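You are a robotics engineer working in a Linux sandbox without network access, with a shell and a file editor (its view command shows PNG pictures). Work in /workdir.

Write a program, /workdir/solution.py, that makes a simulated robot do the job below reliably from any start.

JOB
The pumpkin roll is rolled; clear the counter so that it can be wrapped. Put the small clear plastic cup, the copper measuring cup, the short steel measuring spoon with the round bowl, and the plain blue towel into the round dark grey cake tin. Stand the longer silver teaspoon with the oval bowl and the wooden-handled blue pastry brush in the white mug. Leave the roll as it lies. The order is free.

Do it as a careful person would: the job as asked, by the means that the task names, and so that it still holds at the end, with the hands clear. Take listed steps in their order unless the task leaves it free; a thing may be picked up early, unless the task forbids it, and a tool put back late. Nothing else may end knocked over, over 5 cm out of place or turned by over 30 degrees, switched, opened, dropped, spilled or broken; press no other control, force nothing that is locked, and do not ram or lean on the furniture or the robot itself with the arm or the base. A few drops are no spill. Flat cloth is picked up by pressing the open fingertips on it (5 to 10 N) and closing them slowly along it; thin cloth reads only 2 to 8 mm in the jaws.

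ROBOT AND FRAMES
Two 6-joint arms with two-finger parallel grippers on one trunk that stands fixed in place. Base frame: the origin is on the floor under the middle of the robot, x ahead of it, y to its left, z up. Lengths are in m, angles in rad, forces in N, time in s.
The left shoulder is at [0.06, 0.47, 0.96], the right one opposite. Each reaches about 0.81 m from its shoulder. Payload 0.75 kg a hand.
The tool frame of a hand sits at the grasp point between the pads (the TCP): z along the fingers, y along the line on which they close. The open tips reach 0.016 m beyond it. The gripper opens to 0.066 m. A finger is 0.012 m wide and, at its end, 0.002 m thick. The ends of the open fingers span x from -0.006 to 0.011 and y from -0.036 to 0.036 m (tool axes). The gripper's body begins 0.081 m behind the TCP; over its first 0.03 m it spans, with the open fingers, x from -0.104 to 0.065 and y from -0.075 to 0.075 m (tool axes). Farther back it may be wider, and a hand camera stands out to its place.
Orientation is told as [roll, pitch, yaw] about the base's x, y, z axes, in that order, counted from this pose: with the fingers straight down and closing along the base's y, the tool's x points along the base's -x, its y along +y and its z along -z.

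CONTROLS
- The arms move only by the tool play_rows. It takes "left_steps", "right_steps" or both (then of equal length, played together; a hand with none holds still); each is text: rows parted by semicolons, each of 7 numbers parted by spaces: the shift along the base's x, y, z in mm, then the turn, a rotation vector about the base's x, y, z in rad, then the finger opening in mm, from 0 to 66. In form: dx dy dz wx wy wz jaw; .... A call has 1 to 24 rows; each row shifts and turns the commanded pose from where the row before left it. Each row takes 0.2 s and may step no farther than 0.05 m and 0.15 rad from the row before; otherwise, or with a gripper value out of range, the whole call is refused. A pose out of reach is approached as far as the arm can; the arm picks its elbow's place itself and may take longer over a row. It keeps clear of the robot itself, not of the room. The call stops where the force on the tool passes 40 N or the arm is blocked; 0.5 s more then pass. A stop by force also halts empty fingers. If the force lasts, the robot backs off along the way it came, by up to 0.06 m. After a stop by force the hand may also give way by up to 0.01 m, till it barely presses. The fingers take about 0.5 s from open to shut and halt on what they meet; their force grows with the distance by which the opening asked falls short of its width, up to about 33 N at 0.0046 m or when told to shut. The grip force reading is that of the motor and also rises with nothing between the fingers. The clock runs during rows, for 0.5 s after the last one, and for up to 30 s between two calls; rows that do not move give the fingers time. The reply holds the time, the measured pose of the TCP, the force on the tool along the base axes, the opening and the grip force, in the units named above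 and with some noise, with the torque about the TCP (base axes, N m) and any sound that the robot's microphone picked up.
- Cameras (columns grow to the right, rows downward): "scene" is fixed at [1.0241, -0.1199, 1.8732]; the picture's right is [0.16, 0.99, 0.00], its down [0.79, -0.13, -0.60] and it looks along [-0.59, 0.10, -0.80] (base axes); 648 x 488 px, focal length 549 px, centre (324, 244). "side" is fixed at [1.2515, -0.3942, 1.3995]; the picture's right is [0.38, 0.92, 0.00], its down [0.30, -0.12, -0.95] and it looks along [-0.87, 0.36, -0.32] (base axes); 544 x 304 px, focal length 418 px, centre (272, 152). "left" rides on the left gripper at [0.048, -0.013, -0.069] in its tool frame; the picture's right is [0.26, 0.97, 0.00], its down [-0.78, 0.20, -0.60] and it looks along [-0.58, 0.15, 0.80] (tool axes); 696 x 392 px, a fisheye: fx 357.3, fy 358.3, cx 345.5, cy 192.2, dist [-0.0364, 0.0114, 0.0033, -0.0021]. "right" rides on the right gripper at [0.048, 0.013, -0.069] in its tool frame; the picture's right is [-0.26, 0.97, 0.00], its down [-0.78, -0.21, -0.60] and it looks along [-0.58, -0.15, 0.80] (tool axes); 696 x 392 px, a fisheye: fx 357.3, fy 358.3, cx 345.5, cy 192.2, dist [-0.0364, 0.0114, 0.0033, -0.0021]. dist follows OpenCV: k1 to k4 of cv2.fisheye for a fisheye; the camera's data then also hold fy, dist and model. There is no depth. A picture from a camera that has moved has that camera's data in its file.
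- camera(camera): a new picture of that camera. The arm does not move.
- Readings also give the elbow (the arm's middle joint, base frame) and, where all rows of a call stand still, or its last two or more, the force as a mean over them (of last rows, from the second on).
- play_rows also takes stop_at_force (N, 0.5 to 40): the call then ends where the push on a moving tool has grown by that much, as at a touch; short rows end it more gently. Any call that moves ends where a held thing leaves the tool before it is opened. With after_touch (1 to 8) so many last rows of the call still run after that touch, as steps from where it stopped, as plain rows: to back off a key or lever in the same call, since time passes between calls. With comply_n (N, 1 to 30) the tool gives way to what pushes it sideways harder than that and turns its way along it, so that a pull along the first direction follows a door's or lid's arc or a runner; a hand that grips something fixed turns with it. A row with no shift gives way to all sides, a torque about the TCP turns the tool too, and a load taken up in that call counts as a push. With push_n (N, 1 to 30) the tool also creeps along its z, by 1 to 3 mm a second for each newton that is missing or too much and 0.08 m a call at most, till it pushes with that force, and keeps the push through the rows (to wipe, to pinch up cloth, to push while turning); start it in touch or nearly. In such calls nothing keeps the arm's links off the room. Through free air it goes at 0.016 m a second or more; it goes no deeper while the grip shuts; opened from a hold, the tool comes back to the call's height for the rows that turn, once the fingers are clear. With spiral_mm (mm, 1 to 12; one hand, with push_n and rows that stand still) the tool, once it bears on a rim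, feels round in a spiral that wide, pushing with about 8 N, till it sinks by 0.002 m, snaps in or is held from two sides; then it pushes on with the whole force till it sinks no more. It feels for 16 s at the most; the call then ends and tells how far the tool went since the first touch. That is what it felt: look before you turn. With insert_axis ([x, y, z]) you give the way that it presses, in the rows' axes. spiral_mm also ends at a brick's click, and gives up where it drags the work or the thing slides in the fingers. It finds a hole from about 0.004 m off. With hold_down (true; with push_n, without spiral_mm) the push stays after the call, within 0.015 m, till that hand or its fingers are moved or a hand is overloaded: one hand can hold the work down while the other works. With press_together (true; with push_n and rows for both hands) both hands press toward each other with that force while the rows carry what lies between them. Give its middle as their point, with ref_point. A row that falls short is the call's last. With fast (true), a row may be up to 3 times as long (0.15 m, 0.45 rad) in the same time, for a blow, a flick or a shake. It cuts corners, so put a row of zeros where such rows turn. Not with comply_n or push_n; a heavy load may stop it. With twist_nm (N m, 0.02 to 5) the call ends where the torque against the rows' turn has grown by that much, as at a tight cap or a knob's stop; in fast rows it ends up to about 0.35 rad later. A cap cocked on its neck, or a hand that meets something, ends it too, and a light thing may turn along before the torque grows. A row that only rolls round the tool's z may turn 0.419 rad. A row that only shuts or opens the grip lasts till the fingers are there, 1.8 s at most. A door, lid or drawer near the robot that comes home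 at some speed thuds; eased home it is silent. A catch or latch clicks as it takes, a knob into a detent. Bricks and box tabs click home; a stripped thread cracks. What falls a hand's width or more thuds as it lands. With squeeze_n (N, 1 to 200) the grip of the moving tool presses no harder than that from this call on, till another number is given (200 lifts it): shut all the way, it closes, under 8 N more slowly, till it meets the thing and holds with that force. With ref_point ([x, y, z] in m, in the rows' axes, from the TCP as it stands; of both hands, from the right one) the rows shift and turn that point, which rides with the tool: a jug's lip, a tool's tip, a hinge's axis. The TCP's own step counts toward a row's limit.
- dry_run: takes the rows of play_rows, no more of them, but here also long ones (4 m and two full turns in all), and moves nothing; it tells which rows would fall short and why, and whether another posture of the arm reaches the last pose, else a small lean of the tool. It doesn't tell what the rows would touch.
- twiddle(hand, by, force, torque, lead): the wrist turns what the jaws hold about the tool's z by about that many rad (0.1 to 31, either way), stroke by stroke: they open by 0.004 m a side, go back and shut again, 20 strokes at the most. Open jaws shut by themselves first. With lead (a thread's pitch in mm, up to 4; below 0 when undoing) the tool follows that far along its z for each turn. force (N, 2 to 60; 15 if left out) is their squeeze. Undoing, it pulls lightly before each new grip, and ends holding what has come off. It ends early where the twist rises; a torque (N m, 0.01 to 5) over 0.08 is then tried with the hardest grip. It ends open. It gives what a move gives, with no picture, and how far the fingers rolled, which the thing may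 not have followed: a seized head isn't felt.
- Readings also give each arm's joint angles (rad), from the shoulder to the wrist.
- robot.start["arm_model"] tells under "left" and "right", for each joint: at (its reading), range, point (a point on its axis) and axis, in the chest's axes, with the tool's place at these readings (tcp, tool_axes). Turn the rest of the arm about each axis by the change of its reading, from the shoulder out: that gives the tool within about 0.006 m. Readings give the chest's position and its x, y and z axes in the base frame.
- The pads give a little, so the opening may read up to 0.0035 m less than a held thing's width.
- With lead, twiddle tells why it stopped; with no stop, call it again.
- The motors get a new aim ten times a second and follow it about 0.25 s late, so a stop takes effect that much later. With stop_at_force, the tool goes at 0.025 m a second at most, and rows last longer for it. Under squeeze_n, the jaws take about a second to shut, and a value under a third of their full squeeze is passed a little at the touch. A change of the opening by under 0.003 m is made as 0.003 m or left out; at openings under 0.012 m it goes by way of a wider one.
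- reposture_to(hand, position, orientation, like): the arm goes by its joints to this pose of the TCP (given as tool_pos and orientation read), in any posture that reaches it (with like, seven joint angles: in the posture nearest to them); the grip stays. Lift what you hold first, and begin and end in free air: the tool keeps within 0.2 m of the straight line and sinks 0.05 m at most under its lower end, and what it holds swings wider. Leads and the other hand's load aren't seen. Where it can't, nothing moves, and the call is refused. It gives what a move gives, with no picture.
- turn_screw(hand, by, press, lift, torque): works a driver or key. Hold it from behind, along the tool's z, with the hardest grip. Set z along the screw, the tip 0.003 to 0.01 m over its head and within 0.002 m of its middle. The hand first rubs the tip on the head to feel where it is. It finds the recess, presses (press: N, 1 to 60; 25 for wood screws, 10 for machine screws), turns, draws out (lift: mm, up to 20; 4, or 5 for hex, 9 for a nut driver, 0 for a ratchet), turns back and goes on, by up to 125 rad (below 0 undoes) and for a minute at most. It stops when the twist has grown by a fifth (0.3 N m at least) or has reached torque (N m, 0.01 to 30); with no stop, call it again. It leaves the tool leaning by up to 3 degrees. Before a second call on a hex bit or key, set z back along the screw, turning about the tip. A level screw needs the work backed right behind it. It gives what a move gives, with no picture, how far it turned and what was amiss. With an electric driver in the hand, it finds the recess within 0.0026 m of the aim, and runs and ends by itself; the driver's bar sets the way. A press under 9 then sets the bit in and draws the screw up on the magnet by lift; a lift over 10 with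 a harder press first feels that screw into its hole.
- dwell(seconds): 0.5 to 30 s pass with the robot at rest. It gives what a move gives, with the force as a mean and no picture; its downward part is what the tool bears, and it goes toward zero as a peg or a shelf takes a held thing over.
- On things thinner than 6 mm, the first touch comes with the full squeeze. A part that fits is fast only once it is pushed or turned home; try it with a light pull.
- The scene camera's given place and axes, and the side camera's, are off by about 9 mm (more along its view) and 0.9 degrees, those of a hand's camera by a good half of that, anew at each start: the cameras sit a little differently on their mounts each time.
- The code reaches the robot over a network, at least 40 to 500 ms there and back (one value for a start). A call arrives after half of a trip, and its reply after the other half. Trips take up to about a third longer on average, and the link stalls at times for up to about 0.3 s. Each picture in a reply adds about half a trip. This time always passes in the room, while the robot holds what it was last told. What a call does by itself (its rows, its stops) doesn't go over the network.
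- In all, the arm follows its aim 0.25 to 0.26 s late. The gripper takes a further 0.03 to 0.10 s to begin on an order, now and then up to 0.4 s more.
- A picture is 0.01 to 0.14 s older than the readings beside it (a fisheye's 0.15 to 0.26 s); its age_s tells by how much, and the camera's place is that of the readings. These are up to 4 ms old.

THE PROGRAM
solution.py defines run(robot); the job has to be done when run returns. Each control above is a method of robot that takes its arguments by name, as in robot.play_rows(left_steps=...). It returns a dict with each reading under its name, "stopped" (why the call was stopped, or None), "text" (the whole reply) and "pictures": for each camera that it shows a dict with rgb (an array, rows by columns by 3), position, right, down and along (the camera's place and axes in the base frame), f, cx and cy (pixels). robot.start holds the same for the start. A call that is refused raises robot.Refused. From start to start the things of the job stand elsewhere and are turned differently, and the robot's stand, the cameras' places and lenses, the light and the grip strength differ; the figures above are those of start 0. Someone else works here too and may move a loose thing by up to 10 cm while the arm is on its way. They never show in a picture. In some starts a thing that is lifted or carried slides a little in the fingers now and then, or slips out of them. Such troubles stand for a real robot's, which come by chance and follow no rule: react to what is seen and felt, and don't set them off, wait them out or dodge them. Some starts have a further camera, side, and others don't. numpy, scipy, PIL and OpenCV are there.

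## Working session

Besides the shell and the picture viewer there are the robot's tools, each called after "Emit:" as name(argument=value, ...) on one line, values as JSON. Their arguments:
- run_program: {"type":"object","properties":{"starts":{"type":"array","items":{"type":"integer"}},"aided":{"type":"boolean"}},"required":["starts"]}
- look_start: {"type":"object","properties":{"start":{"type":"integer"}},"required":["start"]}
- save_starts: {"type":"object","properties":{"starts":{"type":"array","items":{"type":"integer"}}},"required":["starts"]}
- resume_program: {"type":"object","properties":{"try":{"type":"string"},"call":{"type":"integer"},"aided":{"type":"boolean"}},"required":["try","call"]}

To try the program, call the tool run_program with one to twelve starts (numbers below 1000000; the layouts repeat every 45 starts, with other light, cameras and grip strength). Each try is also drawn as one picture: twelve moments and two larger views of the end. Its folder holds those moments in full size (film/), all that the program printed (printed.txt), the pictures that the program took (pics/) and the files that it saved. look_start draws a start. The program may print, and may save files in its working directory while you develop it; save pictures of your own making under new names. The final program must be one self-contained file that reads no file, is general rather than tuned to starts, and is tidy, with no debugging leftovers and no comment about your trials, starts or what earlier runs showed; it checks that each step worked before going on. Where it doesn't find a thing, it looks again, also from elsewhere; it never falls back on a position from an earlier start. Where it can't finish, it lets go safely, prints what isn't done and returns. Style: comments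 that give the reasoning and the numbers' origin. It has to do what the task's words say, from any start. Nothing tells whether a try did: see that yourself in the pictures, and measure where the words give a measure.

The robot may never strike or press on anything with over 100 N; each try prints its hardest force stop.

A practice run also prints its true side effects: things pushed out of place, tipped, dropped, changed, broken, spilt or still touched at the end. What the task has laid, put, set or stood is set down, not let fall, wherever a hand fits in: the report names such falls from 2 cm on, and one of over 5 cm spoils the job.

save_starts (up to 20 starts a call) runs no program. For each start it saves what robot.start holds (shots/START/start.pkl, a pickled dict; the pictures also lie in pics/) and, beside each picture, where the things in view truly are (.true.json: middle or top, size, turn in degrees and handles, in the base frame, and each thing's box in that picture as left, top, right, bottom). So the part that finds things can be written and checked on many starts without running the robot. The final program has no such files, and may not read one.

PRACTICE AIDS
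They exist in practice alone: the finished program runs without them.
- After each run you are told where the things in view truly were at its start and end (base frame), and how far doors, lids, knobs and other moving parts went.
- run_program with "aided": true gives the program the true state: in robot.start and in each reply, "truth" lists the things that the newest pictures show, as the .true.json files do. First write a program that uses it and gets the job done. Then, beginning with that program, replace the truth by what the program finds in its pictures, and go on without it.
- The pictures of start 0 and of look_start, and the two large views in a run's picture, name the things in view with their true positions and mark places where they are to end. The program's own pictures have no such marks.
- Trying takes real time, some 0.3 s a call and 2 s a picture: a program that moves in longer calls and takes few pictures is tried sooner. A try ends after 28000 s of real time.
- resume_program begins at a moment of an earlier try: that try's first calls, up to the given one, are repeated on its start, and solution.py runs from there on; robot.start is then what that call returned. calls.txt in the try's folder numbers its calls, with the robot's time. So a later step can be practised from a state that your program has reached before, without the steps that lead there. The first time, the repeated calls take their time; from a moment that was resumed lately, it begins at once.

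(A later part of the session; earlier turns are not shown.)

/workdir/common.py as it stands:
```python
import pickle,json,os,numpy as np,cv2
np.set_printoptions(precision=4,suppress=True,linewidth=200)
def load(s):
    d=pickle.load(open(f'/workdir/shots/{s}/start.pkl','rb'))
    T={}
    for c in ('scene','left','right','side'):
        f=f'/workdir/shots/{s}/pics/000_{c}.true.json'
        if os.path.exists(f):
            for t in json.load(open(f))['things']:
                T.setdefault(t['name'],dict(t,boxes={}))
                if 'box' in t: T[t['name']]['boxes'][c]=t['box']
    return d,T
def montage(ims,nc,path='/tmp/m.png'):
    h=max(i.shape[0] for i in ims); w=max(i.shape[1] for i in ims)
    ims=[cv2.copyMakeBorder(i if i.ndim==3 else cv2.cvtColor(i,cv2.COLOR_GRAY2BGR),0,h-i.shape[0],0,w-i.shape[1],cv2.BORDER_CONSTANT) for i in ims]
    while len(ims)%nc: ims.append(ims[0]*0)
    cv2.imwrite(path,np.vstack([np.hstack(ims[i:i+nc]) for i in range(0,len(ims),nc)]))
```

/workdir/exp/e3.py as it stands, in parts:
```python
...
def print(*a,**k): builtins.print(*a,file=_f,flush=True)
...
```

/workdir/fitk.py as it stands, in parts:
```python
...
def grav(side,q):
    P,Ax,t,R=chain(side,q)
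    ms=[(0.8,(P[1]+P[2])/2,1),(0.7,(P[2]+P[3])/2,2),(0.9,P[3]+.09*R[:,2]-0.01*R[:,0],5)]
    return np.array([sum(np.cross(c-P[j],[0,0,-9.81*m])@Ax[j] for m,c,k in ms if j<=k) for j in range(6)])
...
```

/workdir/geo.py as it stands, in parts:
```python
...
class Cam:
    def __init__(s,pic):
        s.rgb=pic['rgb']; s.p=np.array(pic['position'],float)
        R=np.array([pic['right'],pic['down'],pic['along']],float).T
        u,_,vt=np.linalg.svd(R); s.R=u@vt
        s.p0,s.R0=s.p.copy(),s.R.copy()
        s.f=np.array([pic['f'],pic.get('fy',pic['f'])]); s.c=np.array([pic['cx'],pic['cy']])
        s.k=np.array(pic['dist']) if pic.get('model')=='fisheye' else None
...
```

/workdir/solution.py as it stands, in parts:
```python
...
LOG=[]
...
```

```bash
mkdir -p /workdir/src && cd /workdir/src && cat > a_head.py <<'E'
"""Clear the counter: two cups, the measuring spoon and the towel go into the cake tin,
the teaspoon and the pastry brush are stood in the mug.

Lengths are in m, angles in rad; a pose is a pair (position, rotation matrix).
"""
import cv2
import numpy as np
from scipy.spatial.transform import Rotation

TOP = 0.91                      # height of a standard counter; the calibration takes up the rest
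UP = np.array([0.0, 0.0, 1.0])
DOWN = np.diag([-1.0, 1.0, -1.0])   # tool axes at roll = pitch = yaw = 0
deg = np.radians


class Trouble(Exception):
    """A step did not work; the caller looks again and retries."""


# ---------------------------------------------------------------- geometry

def rot(vector):
    return Rotation.from_rotvec(vector).as_matrix()


def rotvec(matrix):
    return Rotation.from_matrix(matrix).as_rotvec()


def about(axis, angle):
    """Rotations about x, y or z (axis 0, 1, 2) for an array of angles."""
    angle = np.asarray(angle, float)
    i, j = (axis + 1) % 3, (axis + 2) % 3
    m = np.zeros(angle.shape + (3, 3))
    m[..., axis, axis] = 1
    m[..., i, i] = m[..., j, j] = np.cos(angle)
    m[..., j, i] = np.sin(angle)
    m[..., i, j] = -m[..., j, i]
    return m


def apply(matrix, vector):
    return np.einsum('...ij,...j->...i', matrix, vector)


def inverse(matrix):
    return np.swapaxes(matrix, -1, -2)


def unit(vector):
    return vector / np.linalg.norm(vector, axis=-1, keepdims=True)


def heading(angle):
    angle = np.asarray(angle, float)
    return np.stack([np.cos(angle), np.sin(angle), np.zeros(angle.shape)], -1)


def wrap(angle):
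    return (angle + np.pi) % (2 * np.pi) - np.pi


def tool_axes(azimuth, tilt, roll=0.0):
    """Fingers leaning from straight down by `tilt` toward `azimuth`, rolled about themselves."""
    return about(2, azimuth) @ about(1, -np.asarray(tilt)) @ about(2, roll) @ DOWN


def combinations(*lists):
    return [a.ravel() for a in np.meshgrid(*lists, indexing='ij')]

E
cat > b_kin.py <<'E'

# ---------------------------------------------------------------- kinematics

# Links and joint ranges, as robot.start["arm_model"] tells them.
UPPER_ARM, FOREARM, HAND = 0.3059, 0.300, 0.1997
CRANK = 0.1963                  # the elbow lies this far off the upper arm's zero direction
SHOULDER = {'left': np.array([0.06, 0.47, 0.96]), 'right': np.array([0.06, -0.47, 0.96])}
MIRROR = {'left': np.array([-1.0, 1, 1, -1, 1, -1]), 'right': np.ones(6)}
# Inside the true ranges by 0.1 rad; the elbow and the wrist also stay 0.3 rad from straight,
# where the arm's own solver could switch to another posture.
LOW = np.array([-2.0, -1.7, CRANK + 0.3, -2.2, 0.3, -2.95])
HIGH = np.array([2.0, 1.12, 3.0, 2.2, 2.1, 2.95])


def forward(q):
    """Elbow, wrist and TCP from the shoulder, and the tool's axes, for arrays of joint angles."""
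    waist = about(2, q[..., 0])
    forearm = waist @ about(1, q[..., 1] + q[..., 2])
    axes = forearm @ about(2, q[..., 3]) @ about(1, q[..., 4]) @ about(2, q[..., 5])
    elbow = UPPER_ARM * (waist @ about(1, q[..., 1] + CRANK))[..., 2]
    wrist = elbow + FOREARM * forearm[..., 2]
    return elbow, wrist, wrist + HAND * axes[..., 2], axes


def backward(tcp, axes):
    """Elbow-up joint angles for TCPs given from the shoulder; out of reach the elbow is straight."""
    x, y, z = np.moveaxis(tcp - HAND * axes[..., 2], -1, 0)
    cosine = (x * x + y * y + z * z - UPPER_ARM ** 2 - FOREARM ** 2) / (2 * UPPER_ARM * FOREARM)
    bend = np.arccos(np.clip(cosine, -1, 1))
    waist = np.arctan2(y, x)
    lean = (np.arctan2(np.hypot(x, y), z)
            - np.arctan2(FOREARM * np.sin(bend), UPPER_ARM + FOREARM * np.cos(bend)))
    m = inverse(about(2, waist) @ about(1, lean + bend)) @ axes
    return np.stack([waist, lean - CRANK, bend + CRANK, np.arctan2(m[..., 1, 2], m[..., 0, 2]),
                     np.arccos(np.clip(m[..., 2, 2], -1, 1)),
                     np.arctan2(m[..., 2, 1], -m[..., 2, 0])], -1)


def slack(q):
    """How far the tightest joint is from its limit; negative where the pose is out of reach."""
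    return np.minimum(q - LOW, HIGH - q).min(-1)


class Kinematics:
    """Where an arm truly is. `errors` holds what the calibration finds: six joint offsets,
    shift and turn of the arm's base, shift and turn of the camera on the hand."""

    # Expected sizes: the task names 2 to 6 degrees at the hand (mostly the light wrist joints)
    # and about 5 mm and half a degree for the camera's mount.
    SPREAD = np.array([.012, .008, .008, .035, .035, .035] + [.002] * 3 + [.007] * 3
                      + [.004] * 3 + [.006] * 3)

    def __init__(self, side):
        self.side = side
        self.errors = np.zeros(18)

    def joints(self, reply):
        return np.array(reply[self.side + '_joint angles'])[[0, 1, 3, 4, 5, 6]] * MIRROR[self.side]

    def nominal(self, q):
        """The tool's pose as the robot itself reckons it."""
        _, _, tcp, axes = forward(q)
        return SHOULDER[self.side] + tcp, axes

    def chain(self, q, errors=None):
        """True elbow, wrist, TCP and tool axes at these joint readings."""
        e = self.errors if errors is None else errors
        base, turn = SHOULDER[self.side] + e[6:9], rot(e[9:12])
        *points, axes = forward(q + e[:6])
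        return *(base + point @ turn.T for point in points), turn @ axes

    def pose(self, q):
        return self.chain(q)[2:]

    def solve(self, tcp, axes):
        """Joint readings at which the tool truly has this pose."""
        e = self.errors
        turn = rot(e[9:12])
        return backward((tcp - SHOULDER[self.side] - e[6:9]) @ turn, turn.T @ axes) - e[:6]

E
cat > c_cam.py <<'E'

# ---------------------------------------------------------------- pictures

class View:
    """One picture with its lens and, after calibration, its true pose."""

    def __init__(self, picture, arm=None):
        self.rgb = picture['rgb']
        self.focal = np.array([picture['f'], picture.get('fy', picture['f'])])
        self.centre = np.array([picture['cx'], picture['cy']])
        self.dist = np.array(picture['dist']) if picture.get('model') == 'fisheye' else None
        u, _, vt = np.linalg.svd(np.array([picture['right'], picture['down'], picture['along']]).T)
        self.mount = np.array(picture['position'], float), u @ vt
        self.arm = arm
        if arm:
            self.q, self.opening = arm.q.copy(), arm.opening
            tcp, axes = arm.nominal(self.q)
            self.mount = (self.mount[0] - tcp) @ axes, axes.T @ self.mount[1]
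        self.nudge = np.zeros(6)        # shift and turn of this one picture
        self.place()

    def pose_with(self, errors):
        position, axes = self.mount
        if self.arm:
            _, _, tcp, tool = self.arm.chain(self.q, errors)
            position, axes = tcp + tool @ (position + errors[12:15]), tool @ rot(errors[15:]) @ axes
        return position + self.nudge[:3], rot(self.nudge[3:]) @ axes

    def place(self):
        self.position, self.axes = self.pose_with(self.arm.errors if self.arm else None)

    def stretch(self, angle):
        """The fisheye's radius in the picture over the angle off its axis."""
        a, k = np.minimum(angle, 1.4) ** 2, self.dist
        return 1 + a * (k[0] + a * (k[1] + a * (k[2] + a * k[3])))

    def project(self, points):
        p = (points - self.position) @ self.axes
        if self.dist is None:
            return p[..., :2] / np.maximum(p[..., 2:], 1e-3) * self.focal + self.centre
        radius = np.hypot(p[..., :1], p[..., 1:2]) + 1e-12
        angle = np.arctan2(radius, p[..., 2:])
        return p[..., :2] * (angle * self.stretch(angle) / radius) * self.focal + self.centre

    def rays(self, pixels):
        """Unit directions in the camera's own axes."""
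        p = (pixels - self.centre) / self.focal
        if self.dist is None:
            return unit(np.concatenate([p, np.ones_like(p[..., :1])], -1))
        radius = np.linalg.norm(p, axis=-1, keepdims=True) + 1e-12
        angle = radius
        for _ in range(6):
            angle = radius / self.stretch(angle)
        return np.concatenate([p * np.sin(angle) / radius, np.cos(angle)], -1)


class Grid:
    """A map of part of the counter from above: rows run along x, columns along y."""

    COARSE = 8      # pixel places are smooth, so they are worked out for every eighth cell only

    def __init__(self, low, high, cell=0.001):
        self.low, self.cell = np.array(low[:2], float), cell
        size = (np.array(high[:2]) - self.low) / cell / self.COARSE
        self.shape = tuple(int(n) * self.COARSE for n in np.ceil(size))

    def points(self, z=TOP, every=1):
        x, y = (self.low[i] + (np.arange(0, self.shape[i], every) + (every - 1) / 2) * self.cell
                for i in (0, 1))
        return np.stack(np.broadcast_arrays(x[:, None], y[None], z), -1)

    def at(self, index, z=TOP):
        xy = self.low + np.asarray(index) * self.cell
        return np.concatenate([xy, np.full(xy.shape[:-1] + (1,), z)], -1)

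    def index(self, points):
        return (points[..., :2] - self.low) / self.cell

    def enlarge(self, coarse):
        return cv2.resize(coarse.astype(np.float32), self.shape[::-1])

    def pixels(self, view, z=TOP):
        return self.enlarge(view.project(self.points(z, self.COARSE)))

    def footprint(self, view, z=TOP):
        """The length on the counter that one pixel of the view covers."""
        square = ((self.points(z, self.COARSE) - view.position) ** 2).sum(-1)
        return self.enlarge(square / max(view.position[2] - z, 0.01) / view.focal[0])


def blur(image, sigma):
    return cv2.GaussianBlur(image, (0, 0), sigma)


def masked_blur(image, mask, sigma):
    return blur(image * mask, sigma) / (blur(mask, sigma) + 1e-4)


def sample(image, pixels):
    return cv2.remap(image, pixels, None, cv2.INTER_LINEAR)


# ---------------------------------------------------------------- calibration

# The counter is speckled and flat. Matching its speckles between pictures ties all cameras
# together, and the hands' pictures then tell the errors of the arms to within a millimetre.

WORK_AREA = (0.2, -0.48), (0.9, 0.8)      # what the two arms reach of the counter, with a margin


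def speckles(view, grid):
    """The counter's speckles as this view shows them from above, and where it shows them."""
    rgb = view.rgb.astype(np.float32)
    red, green, blue = cv2.split(blur(rgb, 2))
    light = (red + green + blue) / 3
    beige = (light > 0.5 * np.percentile(light, 90)) & (red >= 0.99 * blue) & (blue > 0.45 * red)
    beige = cv2.erode(beige.astype(np.float32), np.ones((5, 5)), borderValue=0)
    pixels = grid.pixels(view)
    mask = ((sample(beige, pixels) > 0.5) & (grid.footprint(view) < 0.0045)).astype(np.float32)
    per_cell = grid.cell * view.focal[0] / (view.position[2] - TOP)
    grey = sample(blur(np.log(rgb.mean(-1) + 10), max(0.3, 0.3 * per_cell)), pixels)
    # Speckles are 2 to 6 mm across; clipping keeps the edges of things from outweighing them.
    band = (masked_blur(grey, mask, 1.1) - masked_blur(grey, mask, 3)) * mask
    return np.clip(band / (masked_blur(np.abs(band), mask, 6) + 1e-3), -2.5, 2.5), mask


def match_speckles(first, second, reach, half=16, spacing=20, most=40):
    """Pairs of map cells that show the same patch of counter and agree with one another."""
    (a, mask_a), (b, mask_b) = first, second
    size, rim = (2 * half + 1,) * 2, half + reach + 1
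    shared = cv2.blur(mask_a, size) * cv2.blur(mask_b, size)
    spots = np.argwhere(shared[rim:-rim:spacing, rim:-rim:spacing] > 0.7) * spacing + rim
    pairs = []
    for i, j in np.random.default_rng(0).permutation(spots)[:most]:
        score = cv2.matchTemplate(b[i - rim + 1:i + rim, j - rim + 1:j + rim],
                                  a[i - half:i + half + 1, j - half:j + half + 1],
                                  cv2.TM_CCORR_NORMED)
        _, best, _, (v, u) = cv2.minMaxLoc(score)
        if best < 0.4 or min(u, v) == 0 or max(u, v) == 2 * reach:
            continue
        # A parabola through the peak's neighbours gives the fraction of a cell.
        before, after = score[[u - 1, u], [v, v - 1]], score[[u + 1, u], [v, v + 1]]
        peak = (u, v) + (before - after) / (2 * (before + after - 2 * best) - 1e-9)
        score[max(u - 3, 0):u + 4, max(v - 3, 0):v + 4] = 0
        if score.max() < 0.85 * best:
            pairs.append([(i, j), peak + (i - reach, j - reach)])
    if len(pairs) < 8:
        return None
    here, there = np.array(pairs, np.float32).transpose(1, 0, 2).copy()
    model, agree = cv2.estimateAffine2D(here, there, ransacReprojThreshold=2.5 + reach / 20)
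    if model is None or agree.sum() < 8:
        return None
    return here[agree.ravel() > 0], there[agree.ravel() > 0]


def link_terms(a, b, rays_a, rays_b):
    """By what angles b misses the counter points that a sees, the derivative of that by the
    shifts and turns of a and of b, and the points' distances from b."""
    def crossed(v):
        return inverse(np.cross(np.eye(3), v[:, None]))
    slope = rays_a @ a.axes.T
    slope = slope / slope[:, 2:]
    reach = slope * (TOP - a.position[2])
    onto_counter = np.eye(3) - slope[:, :, None] * UP
    offset = a.position + reach - b.position
    distance, toward = np.linalg.norm(offset, axis=1), unit(offset)
    across = (np.eye(3) - toward[:, :, None] * toward[:, None]) / distance[:, None, None]
    seen = rays_b @ b.axes.T
    moved = across @ onto_counter
    derivative = np.concatenate([moved, moved @ crossed(reach), -across, -crossed(seen)], -1)
    return toward - seen, derivative, distance


def adjust(arms, views, links):
    """Gauss-Newton fit of the arms' errors and the pictures' nudges; gives the median miss."""
    # The scene camera is off by about 9 mm and 0.9 degrees; a hand's picture only by rounding.
    spread = np.concatenate([Kinematics.SPREAD] * len(arms) + [
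        np.repeat((.0004, .001) if view.arm else (.008, .012), 3) for view in views])
    ends = np.cumsum([18] * len(arms) + [6] * len(views))
    for step in range(8):
        state = np.concatenate([arm.errors for arm in arms] + [view.nudge for view in views])
        effect = {}
        for view, end in zip(views, ends[len(arms):]):
            effect[view] = np.zeros((6, len(state)))
            effect[view][:, end - 6:end] = np.eye(6)
            for k in range(18 if view.arm else 0):
                position, axes = view.pose_with(view.arm.errors + 1e-6 * np.eye(18)[k])
                effect[view][:, 18 * arms.index(view.arm) + k] = 1e6 * np.r_[
                    position - view.position, rotvec(axes @ view.axes.T)]
        normal, gradient, misses = np.diag(spread ** -2.0), state / spread ** 2, []
        for a, b, rays_a, rays_b in links:
            residual, derivative, distance = link_terms(a, b, rays_a, rays_b)
            miss = np.linalg.norm(residual, axis=1) * distance
            misses.append(miss)
            # A match is good to 0.5 mm; once the fit is near, wrong ones lose their weight.
            weight = (distance / 0.0005) ** 2 / (1 + (miss / (0.02 if step < 3 else 0.0007)) ** 2)
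            weighted = (derivative * weight[:, None, None]).reshape(-1, 12).T
            both = np.vstack([effect[a], effect[b]])
            normal += both.T @ (weighted @ derivative.reshape(-1, 12)) @ both
            gradient += both.T @ (weighted @ residual.ravel())
        parts = np.split(state - np.linalg.solve(normal, gradient), ends[:-1])
        for arm, part in zip(arms, parts):
            arm.errors = part
        for view, part in zip(views, parts[len(arms):]):
            view.nudge = part
            view.place()
    return np.median(np.concatenate(misses))


def calibrate(arms, views):
    """Fit the arms and the scene camera (the first view); tells whether the fit can be trusted."""
    grid = Grid(*WORK_AREA)
    # Uncalibrated pictures are up to 40 mm apart on the counter, fitted ones under 5 mm.
    for reach, partners in (40, 3), (40, 3), (5, 5):
        maps = [speckles(view, grid) for view in views]
        links, count = [], dict.fromkeys(views, 0)
        for i, a in enumerate(views[1:], 1):
            overlap = [(maps[i][1][::8, ::8] * mask[::8, ::8]).sum() * (j != i)
                       for j, (_, mask) in enumerate(maps)]
            for j in {0, *np.argsort(overlap)[-partners:]} - {i}:
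                cells = match_speckles(maps[i], maps[j], reach)
                if cells:
                    b = views[j]
                    links.append((a, b, *(unit(grid.at(c) - v.position) @ v.axes
                                          for v, c in zip((a, b), cells))))
                    count[a] += len(cells[0])
                    count[b] += len(cells[0])
        if not links:
            return False
        miss = adjust(arms, views, links)
    tied = [view.arm for view in views if count[view] >= 30]
    return miss < 0.001 and None in tied and all(tied.count(arm) >= 4 for arm in arms)

E
cd /workdir && cat > t_cal.py <<'E'
import sys,pickle,time
exec(''.join(open('src/'+f).read() for f in ('a_head.py','b_kin.py','c_cam.py')))
np.set_printoptions(precision=2,suppress=True,linewidth=200)
for s in (0,3,6,10,13,21):
    D=pickle.load(open(f'runs/004_start{s}/log.pkl','rb')); G=pickle.load(open(f'runs/004_start{s}/reg.pkl','rb'))['poses']
    arms=[Kinematics('left'),Kinematics('right')]; V=[]
    for l in D['log']:
        if l['cam'] in ('left','right'):
            a=arms[l['cam']=='right']; a.q=a.joints(l['last']); a.opening=.066
            V.append(View(l['reply']['pictures'][l['cam']],a))
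    S=View(D['log'][-1]['reply']['pictures']['scene'])
    t=time.time(); n=int(sys.argv[1])
    ok=calibrate(arms,[S]+V[:n]+V[18:18+n]); t=time.time()-t
    T1=[v.arm.pose(v.q) for v in V]; e1=[a.errors.copy() for a in arms]; s1=S.position.copy()
    ok2=calibrate(arms,[S]+V)
    T2=[v.arm.pose(v.q) for v in V]
    d=np.array([a[0]-b[0] for a,b in zip(T1,T2)])*1000; w=np.degrees([rotvec(a[1]@b[1].T) for a,b in zip(T1,T2)])
    print(s,ok,ok2,'%.1fs'%t,'tcp diff mean',d.mean(0),'sd',d.std(0),'max',np.abs(d).max(0),'deg',w.std(0),'scene',(S.position-s1)*1000)
E
python t_cal.py 7
```

```text
0 True True 5.6s tcp diff mean [-0.11 -0.05 -0.54] sd [0.08 0.11 0.18] max [0.29 0.28 0.9 ] deg [0.02 0.01 0.01] scene [1.2  0.85 1.05]
3 True True 5.0s tcp diff mean [-0.29  0.35 -0.14] sd [0.11 0.12 0.18] max [0.6  0.63 0.42] deg [0.01 0.02 0.03] scene [-0.48  0.18  0.02]
6 True True 5.0s tcp diff mean [ 0.14 -0.14 -0.29] sd [0.2  0.07 0.12] max [0.42 0.28 0.48] deg [0.02 0.03 0.01] scene [0.75 0.46 0.7 ]
10 True True 5.2s tcp diff mean [ 0.34 -0.01 -0.06] sd [0.08 0.17 0.28] max [0.51 0.46 0.46] deg [0.02 0.02 0.02] scene [-0.02  0.05 -0.53]
13 True True 5.0s tcp diff mean [ 0.43 -0.29 -0.62] sd [0.36 0.31 0.46] max [0.88 0.77 1.57] deg [0.04 0.03 0.03] scene [-0.8   1.05 -1.14]
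21 True True 5.1s tcp diff mean [ 0.11 -0.37 -0.27] sd [0.19 0.17 0.36] max [0.41 0.6  0.78] deg [0.04 0.03 0.02] scene [ 0.66  0.04 -0.44]
```

```bash
cd /workdir && cat > exp/e4.py <<'E'
import pickle
def run(robot):
    out=open('out.txt','w'); LOG=[]
    rng=np.random.default_rng(1)
    K={s:Kinematics(s) for s in ('left','right')}; Q={}
    for s,k in K.items():
        p=np.array([.33,.42 if s=='left' else -.40,1.17])
        r=robot.reposture_to(hand=s,position=list(p),orientation=[0,0,0]); print(r['text'],file=out)
        Q[s]=k.solve(p,DOWN); print(Q[s]-k.joints(r),file=out)
        r=robot.reposture_to(hand=s,position=list(p),orientation=[0,0,0]); print(r['time'],r['stopped'],Q[s]-k.joints(r),file=out)
    for n in range(70):
        rows={}; goal={}
        for s,k in K.items():
            while True:
                size=[.6,.15,.04,.15,.04][n%5]
                q=Q[s]+rng.uniform(-1,1,6)*size*np.array([.6,.8,1,1.5,1.2,2])
                p,R=k.nominal(q)
                if slack(q)>0 and 1.07<p[2]<1.2 and .3<p[0]<.75 and (.12<p[1]<.6 if s=='left' else -.42<p[1]<-.12) and R[2,2]<-.55: break
            goal[s]=q
        m=1
        while True:
            w=np.r_[.4,np.ones(m),.7,.4,.2,.08] if n%2 else np.r_[.4,np.ones(m),.5]
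            u=np.r_[0,np.cumsum(w)/w.sum()]; ok=True
            for s,k in K.items():
                p,R=k.nominal(Q[s]+u[:,None]*(goal[s]-Q[s])); d=np.diff(p,axis=0); t=rotvec(R[1:]@inverse(R[:-1]))
                ok&=np.linalg.norm(d,axis=1).max()<.035 and np.linalg.norm(t,axis=1).max()<.13
                rows[s+'_steps']=';'.join('%.3f %.3f %.3f %.5f %.5f %.5f 66'%(*a*1000,*b) for a,b in zip(d,t))
            if ok: break
            m+=1
        r=robot.play_rows(**rows); r2=robot.dwell(seconds=1.5)
        for s,k in K.items(): LOG.append((s,n,Q[s],goal[s],k.joints(r),k.joints(r2),r['stopped'])); Q[s]=goal[s]
    pickle.dump(LOG,open('log.pkl','wb'))
E
cat src/a_head.py src/b_kin.py exp/e4.py > solution.py
```

```text
(no output)
```

Emit:
run_program(starts=[0,3])

```text
start 0: the program ran to its end; ended at 282 s after 144 calls; force stops 0; side effects: none; picture: runs/007_start0/film.png
truly, at the start (base frame, m): small clear cup middle [0.595, 0.117, 0.936], turned 132.0 degrees; cake tin middle [0.505, 0.3, 0.947], turned 90.0 degrees; copper measuring cup middle [0.618, 0.079, 0.925], turned 78.0 degrees; steel measuring spoon middle [0.5, 0.134, 0.917], turned 90.0 degrees; plain tea towel middle [0.519, 0.51, 0.912], its own corners [[0.621, 0.429, 0.91], [0.622, 0.435, 0.912], [0.614, 0.433, 0.914], [0.612, 0.431, 0.916]], 26% lying open; teaspoon middle [0.4, 0.08, 0.917], turned -180.0 degrees; mug middle [0.61, -0.032, 0.957], turned -171.0 degrees; pastry brush middle [0.43, 0.01, 0.916], turned 180.0 degrees; dial middle [0.56, -0.31, 0.958], turned to 0.0 degrees (shut 0.0, open 355.0); kitchen timer middle [0.56, -0.31, 0.927], turned 100.0 degrees; stand mixer speed dial middle [0.625, -0.667, 1.198], turned to 0.0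 degrees (shut 0.0, open 120.0); kitchen scale middle [0.64, -0.46, 0.919], turned 90.0 degrees; left sink cover middle [0.62, 0.307, 0.903], turned 90.0 degrees
truly, at the end (base frame, m): small clear cup middle [0.595, 0.117, 0.936], turned 132.0 degrees; cake tin middle [0.505, 0.3, 0.947], turned 90.0 degrees; copper measuring cup middle [0.618, 0.079, 0.925], turned 78.0 degrees; steel measuring spoon middle [0.5, 0.134, 0.917], turned 90.0 degrees; plain tea towel middle [0.519, 0.51, 0.912], its own corners [[0.621, 0.429, 0.91], [0.622, 0.435, 0.912], [0.614, 0.433, 0.914], [0.612, 0.431, 0.916]], 26% lying open; teaspoon middle [0.4, 0.08, 0.917], turned -180.0 degrees; mug middle [0.61, -0.032, 0.957], turned -171.0 degrees; pastry brush middle [0.43, 0.01, 0.916], turned 180.0 degrees; dial middle [0.56, -0.31, 0.958], turned to 0.0 degrees (shut 0.0, open 355.0); kitchen timer middle [0.56, -0.31, 0.927], turned 100.0 degrees; pumpkin roll middle [0.53, 0.681, 0.945]; right sink cover middle [0.62, 0.603, 0.903], turned 90.0 degrees; pill vial cap middle [0.75, -0.25, 0.984], turned 90.0 degrees; kitchen scale middle [0.64, -0.46, 0.919], turned 90.0 degrees; red pill vial middle [0.75, -0.25, 0.949], turned 90.0 degrees; kitchen scale tare button middle [0.726, -0.405, 0.929], slid to -0.0 (shut 0.0, open 0.002)
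truly, parts that move: dial turns from 0 (shut) to 355 (open) degrees: 0 at the start, 0 to 0 on the way, 0 at the end; stand mixer speed dial turns from 0 (shut) to 120 (open) degrees: 0 at the start, 0 to 0 on the way, 0 at the end; kitchen scale tare button slides from 0 (shut) to 2 (open) mm: -0 at the start, -0 to -0 on the way, -0 at the end

start 3: the program ran to its end; ended at 273 s after 144 calls; force stops 0; side effects: none; picture: runs/007_start3/film.png
truly, at the start (base frame, m): small clear cup middle [0.545, 0.117, 0.936], turned 132.0 degrees; cake tin middle [0.455, 0.3, 0.947], turned 90.0 degrees; copper measuring cup middle [0.568, 0.079, 0.925], turned 78.0 degrees; steel measuring spoon middle [0.45, 0.134, 0.917], turned 90.0 degrees; plain tea towel middle [0.469, 0.51, 0.912], its own corners [[0.571, 0.429, 0.91], [0.572, 0.435, 0.912], [0.564, 0.433, 0.914], [0.562, 0.431, 0.916]], 26% lying open; teaspoon middle [0.359, 0.113, 0.917], turned -112.0 degrees; mug middle [0.572, -0.135, 0.957], turned -143.0 degrees; pastry brush middle [0.38, 0.01, 0.916], turned 180.0 degrees; dial middle [0.51, -0.31, 0.958], turned to 0.0 degrees (shut 0.0, open 355.0); stand mixer speed dial middle [0.575, -0.667, 1.198], turned to 0.0 degrees (shut 0.0, open 120.0); kitchen timer middle [0.51, -0.31, 0.927], turned 100.0 degrees; kitchen scale middle [0.59, -0.46, 0.919], turned 90.0 degrees; left sink cover middle [0.57, 0.307, 0.903], turned 90.0 degrees; stand mixer head middle [0.649, -0.74, 1.196], turned to -0.0 degrees (shut 0.0, open 50.0); kitchen scale tare button middle [0.676, -0.405, 0.929], slid to -0.0 (shut 0.0, open 0.002)
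truly, at the end (base frame, m): small clear cup middle [0.545, 0.117, 0.936], turned 132.0 degrees; cake tin middle [0.455, 0.3, 0.947], turned 90.0 degrees; copper measuring cup middle [0.568, 0.079, 0.925], turned 78.0 degrees; steel measuring spoon middle [0.45, 0.134, 0.917], turned 90.0 degrees; plain tea towel middle [0.469, 0.51, 0.912], its own corners [[0.571, 0.429, 0.91], [0.572, 0.435, 0.912], [0.564, 0.433, 0.914], [0.562, 0.431, 0.916]], 26% lying open; teaspoon middle [0.359, 0.113, 0.917], turned -112.0 degrees; mug middle [0.572, -0.135, 0.957], turned -143.0 degrees; pastry brush middle [0.38, 0.01, 0.916], turned 180.0 degrees; dial middle [0.51, -0.31, 0.958], turned to 0.0 degrees (shut 0.0, open 355.0); kitchen timer middle [0.51, -0.31, 0.927], turned 100.0 degrees; pumpkin roll middle [0.48, 0.681, 0.945]; right sink cover middle [0.57, 0.603, 0.903], turned 90.0 degrees; pill vial cap middle [0.7, -0.25, 0.984], turned 90.0 degrees; kitchen scale middle [0.59, -0.46, 0.919], turned 90.0 degrees; red pill vial middle [0.7, -0.25, 0.949], turned 90.0 degrees; kitchen scale tare button middle [0.676, -0.405, 0.929], slid to -0.0 (shut 0.0, open 0.002)
truly, parts that move: dial turns from 0 (shut) to 355 (open) degrees: 0 at the start, 0 to 0 on the way, 0 at the end; stand mixer speed dial turns from 0 (shut) to 120 (open) degrees: 0 at the start, 0 to 0 on the way, 0 at the end; stand mixer head turns from 0 (shut) to 50 (open) degrees: -0 at the start, -0 to -0 on the way, -0 at the end; kitchen scale tare button slides from 0 (shut) to 2 (open) mm: -0 at the start, -0 to -0 on the way, -0 at the end
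```

```bash
cd /workdir && cat runs/007_start0/out.txt | cut -c1-400 && cat > /tmp/f.py <<'E'
import sys; sys.path.insert(0,'/workdir')
from fitk import *
for s in (0,3):
    L=pickle.load(open(f'runs/007_start{s}/log.pkl','rb'))
    for side in ('left','right'):
      for eased in (0,1):
        Ls=[l for l in L if l[0]==side and l[1]%2==eased]
        e=np.array([l[3]-l[4] for l in Ls]); d=np.array([l[3]-l[2] for l in Ls]); g=np.array([grav(side,l[3]) for l in Ls])
        creep=np.array([l[5]-l[4] for l in Ls])
        o=f'{s:2d} {side:5s} {eased}'
        for j in range(6):
            m=np.abs(d[:,j])>.045
            A=np.c_[np.sign(d[:,j]),g[:,j]][m] if 0<j<5 else np.sign(d[:,j:j+1])[m]
            x=np.linalg.lstsq(A,e[m,j],rcond=None)[0]
            o+=' | '+' '.join('%5.1f'%(v*1000) for v in x)+' r%4.1f'%((e[m,j]-A@x).std()*1000)
        print(o,'creep',(np.abs(creep).mean(0)*1000).round(1))
L=pickle.load(open(f'runs/007_start0/log.pkl','rb'))
for l in [l for l in L if l[0]=='left'][:30]: print(l[1],((l[3]-l[2])*1000).round().astype(int),((l[3]-l[4])*1000).round().astype(int),((l[5]-l[4])*1000).round().astype(int),grav('left',l[3])[1:3].round(1))
E
python /tmp/f.py
```

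```text
time: 1.6
left_tool_pos: [0.335, 0.4181, 1.1625]
left_orientation: [0.009, 0.028, 0.001]
left_force: [13.2, -1.8, 10.9]
left_ft_torque: [0.13, 0.28, 0.1]
left_opening: 0.0661
left_grasp_force: 0.0
left_joint angles: [0.19, -0.19, 0.0, 1.435, -0.003, 1.927, 0.188]
left_elbow: [0.0611, 0.4699, 1.2662]
right_tool_pos: [0.3005, -0.4703, 1.1581]
right_orientation: [-0.002, 0.007, 0.002]
right_force: [-1.0, -0.9, -1.4]
right_ft_torque: [0.09, -0.32, 0.04]
right_opening: 0.0661
right_grasp_force: 0.2
right_joint angles: [0.0, -0.335, 0.0, 1.583, -0.002, 1.902, -0.002]
right_elbow: [0.0179, -0.4703, 1.2629]
chest position: [0.0001, 0.0, 0.96]
chest axes: [[1.0, 0.0, 0.0], [0.0, 1.0, 0.0], [0.0, 0.0, 1.0]]
[ 0.00688918 -0.02869951  0.00091879 -0.003      -0.00262662  0.00488918]
2.4 None [ 3.88918274e-03 -2.66995138e-02 -8.12120171e-05 -3.00000000e-03
 -2.62662059e-03  3.88918274e-03]
time: 3.5
left_tool_pos: [0.3348, 0.4191, 1.1622]
left_orientation: [0.009, 0.028, 0.001]
left_force: [10.4, -3.3, 7.7]
left_ft_torque: [0.14, 0.25, 0.06]
left_opening: 0.0661
left_grasp_force: 0.2
left_joint angles: [0.187, -0.192, 0.0, 1.436, -0.003, 1.927, 0.187]
left_elbow: [0.0611, 0.4699, 1.2662]
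right_tool_pos: [0.3295, -0.4014, 1.1661]
right_orientation: [-0.005, 0.009, 0.0]
right_force: [-10.3, -3.1, -12.2]
right_ft_torque: [0.07, -0.33, 0.02]
right_opening: 0.0661
right_grasp_force: 0.1
right_joint angles: [0.251, -0.204, 0.0, 1.435, -0.003, 1.922, 0.25]
right_elbow: [0.0578, -0.4712, 1.2661]
chest position: [0.0001, 0.0, 0.96]
chest axes: [[1.0, 0.0, 0.0], [0.0, 1.0, 0.0], [0.0, 0.0, 1.0]]
[ 0.0026741  -0.0006033  -0.01294224  0.003       0.0021382   0.0036741 ]
4.3 None [-0.0013259  -0.0036033  -0.00894224  0.003       0.0011382   0.0026741 ]
 0 left  0 |   2.7 r 1.1 |  18.6  -3.9 r 3.6 |   9.6  -1.5 r 2.7 |   3.7 -10.1 r 3.1 |   6.5   1.3 r 2.9 |   4.4 r 2.7 creep [0.7 1.1 2.  1.4 1.3 0.9]
 0 left  1 |   2.6 r 2.2 |  19.1  -3.5 r 2.4 |   6.0  -1.9 r 2.5 |   3.4  -8.8 r 3.1 |   2.6   1.0 r 2.7 |   3.1 r 3.4 creep [0.4 0.4 1.5 0.4 0.6 0.4]
 0 right 0 |   3.5 r 1.7 |  14.2  -3.5 r 2.1 |   7.8  -1.2 r 3.2 |   3.2 -10.5 r 3.5 |   3.9  -7.5 r 2.7 |   5.9 r 3.7 creep [0.7 0.9 2.1 1.4 0.7 1.2]
 0 right 1 |   2.4 r 1.6 |  15.3  -3.8 r 2.4 |   7.6  -0.9 r 2.2 |   3.2  -9.4 r 1.9 |   3.4 -10.0 r 3.0 |   4.0 r 3.3 creep [0.4 0.7 1.6 0.4 0.5 0.3]
 3 left  0 |   3.2 r 1.1 |  18.9  -3.6 r 3.9 |   8.0  -2.1 r 4.8 |   4.2  -7.2 r 2.2 |   6.5  -0.7 r 3.1 |   4.9 r 2.7 creep [0.8 1.3 2.3 1.1 1.5 1.1]
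 3 left  1 |   3.4 r 2.1 |  16.9  -3.6 r 1.8 |   7.5  -2.1 r 3.5 |   3.6  -5.5 r 4.0 |   4.4   0.8 r 3.1 |   3.2 r 4.0 creep [0.6 0.7 1.4 0.4 0.7 0.1]
 3 right 0 |   3.4 r 1.3 |  14.6  -3.2 r 1.8 |   8.0  -1.2 r 2.1 |   3.3  -8.9 r 2.1 |   3.6  -7.4 r 2.4 |   5.3 r 3.0 creep [0.7 0.5 2.  1.1 1.1 1.2]
 3 right 1 |   2.8 r 1.4 |  14.6  -3.6 r 2.2 |   7.8  -0.9 r 2.0 |   2.4 -10.9 r 2.1 |   3.8  -6.7 r 2.1 |   2.8 r 3.1 creep [0.3 0.5 1.7 0.3 1.2 0.6]
0 [-123  277 -236  -84 -527 -233] [ -2  -3 -10  -5 -11  -6] [ 0  2 -2 -1 -1  0] [5.5 3.9]
1 [  3 -92  37 125  41 250] [ -1 -36  -2   4  -2  -1] [0 0 0 0 2 0] [4.9 3.9]
2 [  4 -15  27   1   1  40] [  0 -33  -5   0   3  -1] [ 1 -1  0 -2  0  2] [4.8 3.9]
3 [ -56 -100  107  163  136  -17] [ -3 -35   1   1   6  -2] [-2 -2  0  2  2 -1] [4.1 3.8]
4 [-14   9  24  56 -34  -3] [ -3 -24   2   5  -7  -1] [ 0  0  2  2 -2  0] [4.2 3.8]
5 [ 239 -420  391 -604 -180 -440] [  4 -20  -1  -9  -4   1] [ 0  0  2 -2  0  0] [1.8 3.9]
6 [ 23  46   6 -86 -38 265] [ 1  6 -4 -9 -4  1] [ 0  2  2 -1 -2  2] [2.1 4. ]
7 [ 12  -4 -23  49 -46 -31] [ -1  -3 -16  -1  -6  -2] [ 0  0 -1  0 -2  0] [2.1 4. ]
8 [-67 -67  19 -51 105  63] [ -5 -17  -9  -3  10  -2] [-4  0  2  0  3  0] [1.6 3.9]
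9 [-20  30   3  33   3  18] [-2  4 -7  1  4 -1] [0 2 0 0 0 0] [1.8 3.9]
10 [ 105  429 -181  459 -626 -801] [  3  -2 -13   2  -9  -3] [ 3  0  0 -3 -7  0] [4.7 4.3]
11 [ -41   18   92 -105  -78  195] [-1 -1 -4 -4  0  3] [ 0  1  2 -2  0  0] [4.9 4.3]
12 [-14  18 -18  50   1 -31] [ -5  -3 -12   8   1  -9] [ 0  0 -1  1  2 -2] [5.  4.3]
13 [  60 -108   98  141  153   99] [  0 -33   0  10   2  -3] [ 0 -2  2  2  1  0] [4.2 4.2]
14 [-14  -9   3  -9 -36  75] [  0 -34  -2  -1  -4   5] [-1 -2  4  3 -4  0] [4.2 4.3]
15 [ 226  -32 -272 -384  644 1108] [  2 -31 -16  -4   3   5] [ 2 -1 -4  0  0  0] [3.7 3.9]
16 [ -43  -26   10 -154  -81  -48] [ -1 -31  -2 -12  -6   0] [ 0  0  0 -2  0  0] [3.5 3.9]
17 [ 10   4  -6  50  34 -45] [  2 -25  -8  -2   8  -3] [0 0 0 0 0 0] [3.5 3.9]
18 [-38 111 -71  96 167 158] [ -4   2 -20   3   9  -1] [ 0  2 -3  2  2  0] [4.1 3.8]
19 [ 19  26  32 -48 -12  -7] [ 2  2 -5 -6  2 -3] [0 0 0 0 0 0] [4.3 3.8]
20 [ 279  224 -110  -27  -41  892] [  4  -5 -13  -7  -2   1] [ 2  0 -2  0  0  2] [5.6 3.8]
21 [ -16   45  -51   48   82 -222] [ -2  -5 -11   1   5  -6] [ 0  0 -2  0  0  0] [5.8 3.8]
22 [-15  21 -16  16 -14 -46] [ -3  -5 -11   4  -4  -7] [-2  0 -1  0  0  0] [5.9 3.8]
23 [   3  -89    7   19   -1 -176] [  2 -41  -1   0  -2  -7] [ 0  0  0  0  0 -2] [5.4 3.8]
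24 [ 11  -1  23 -17   4 -21] [  4 -38  -2  -6   4  -5] [ 1 -1  2  0  0  0] [5.4 3.8]
25 [ 231 -157  227 -507 -214 -278] [  7 -36   2 -14  -2  -2] [0 0 2 0 0 0] [4.6 3.9]
26 [ -27 -100   45  -59   22  244] [ -3 -36   4  -9   2   5] [-2 -3  6 -2  0  6] [4.  3.9]
27 [-19   2  28  -8 -48 -46] [  1 -30  -5 -10   4  -6] [ 0  0 -2  0  3 -7] [4.  3.9]
28 [-51  24   9 -25  29 188] [-1 -6  0 -9  5  4] [0 0 1 0 0 0] [4.2 3.9]
29 [ -1 -13   6 -15 -37   4] [  0 -19  -2 -11  -7   1] [ 0  0  0  0 -2  0] [4.1 3.9]
```

```bash
cd /workdir && python -c "
from common import *
D=pickle.load(open('runs/006_start4/log.pkl','rb'))
ims=[l['reply']['pictures'][l['cam']]['rgb'][...,::-1] for l in D['log']]
ims=[(255*(i/255.)**0.6).astype(np.uint8)[:,100:600] for i in ims]
montage(ims,3)
"
```

```text
(no output)
```

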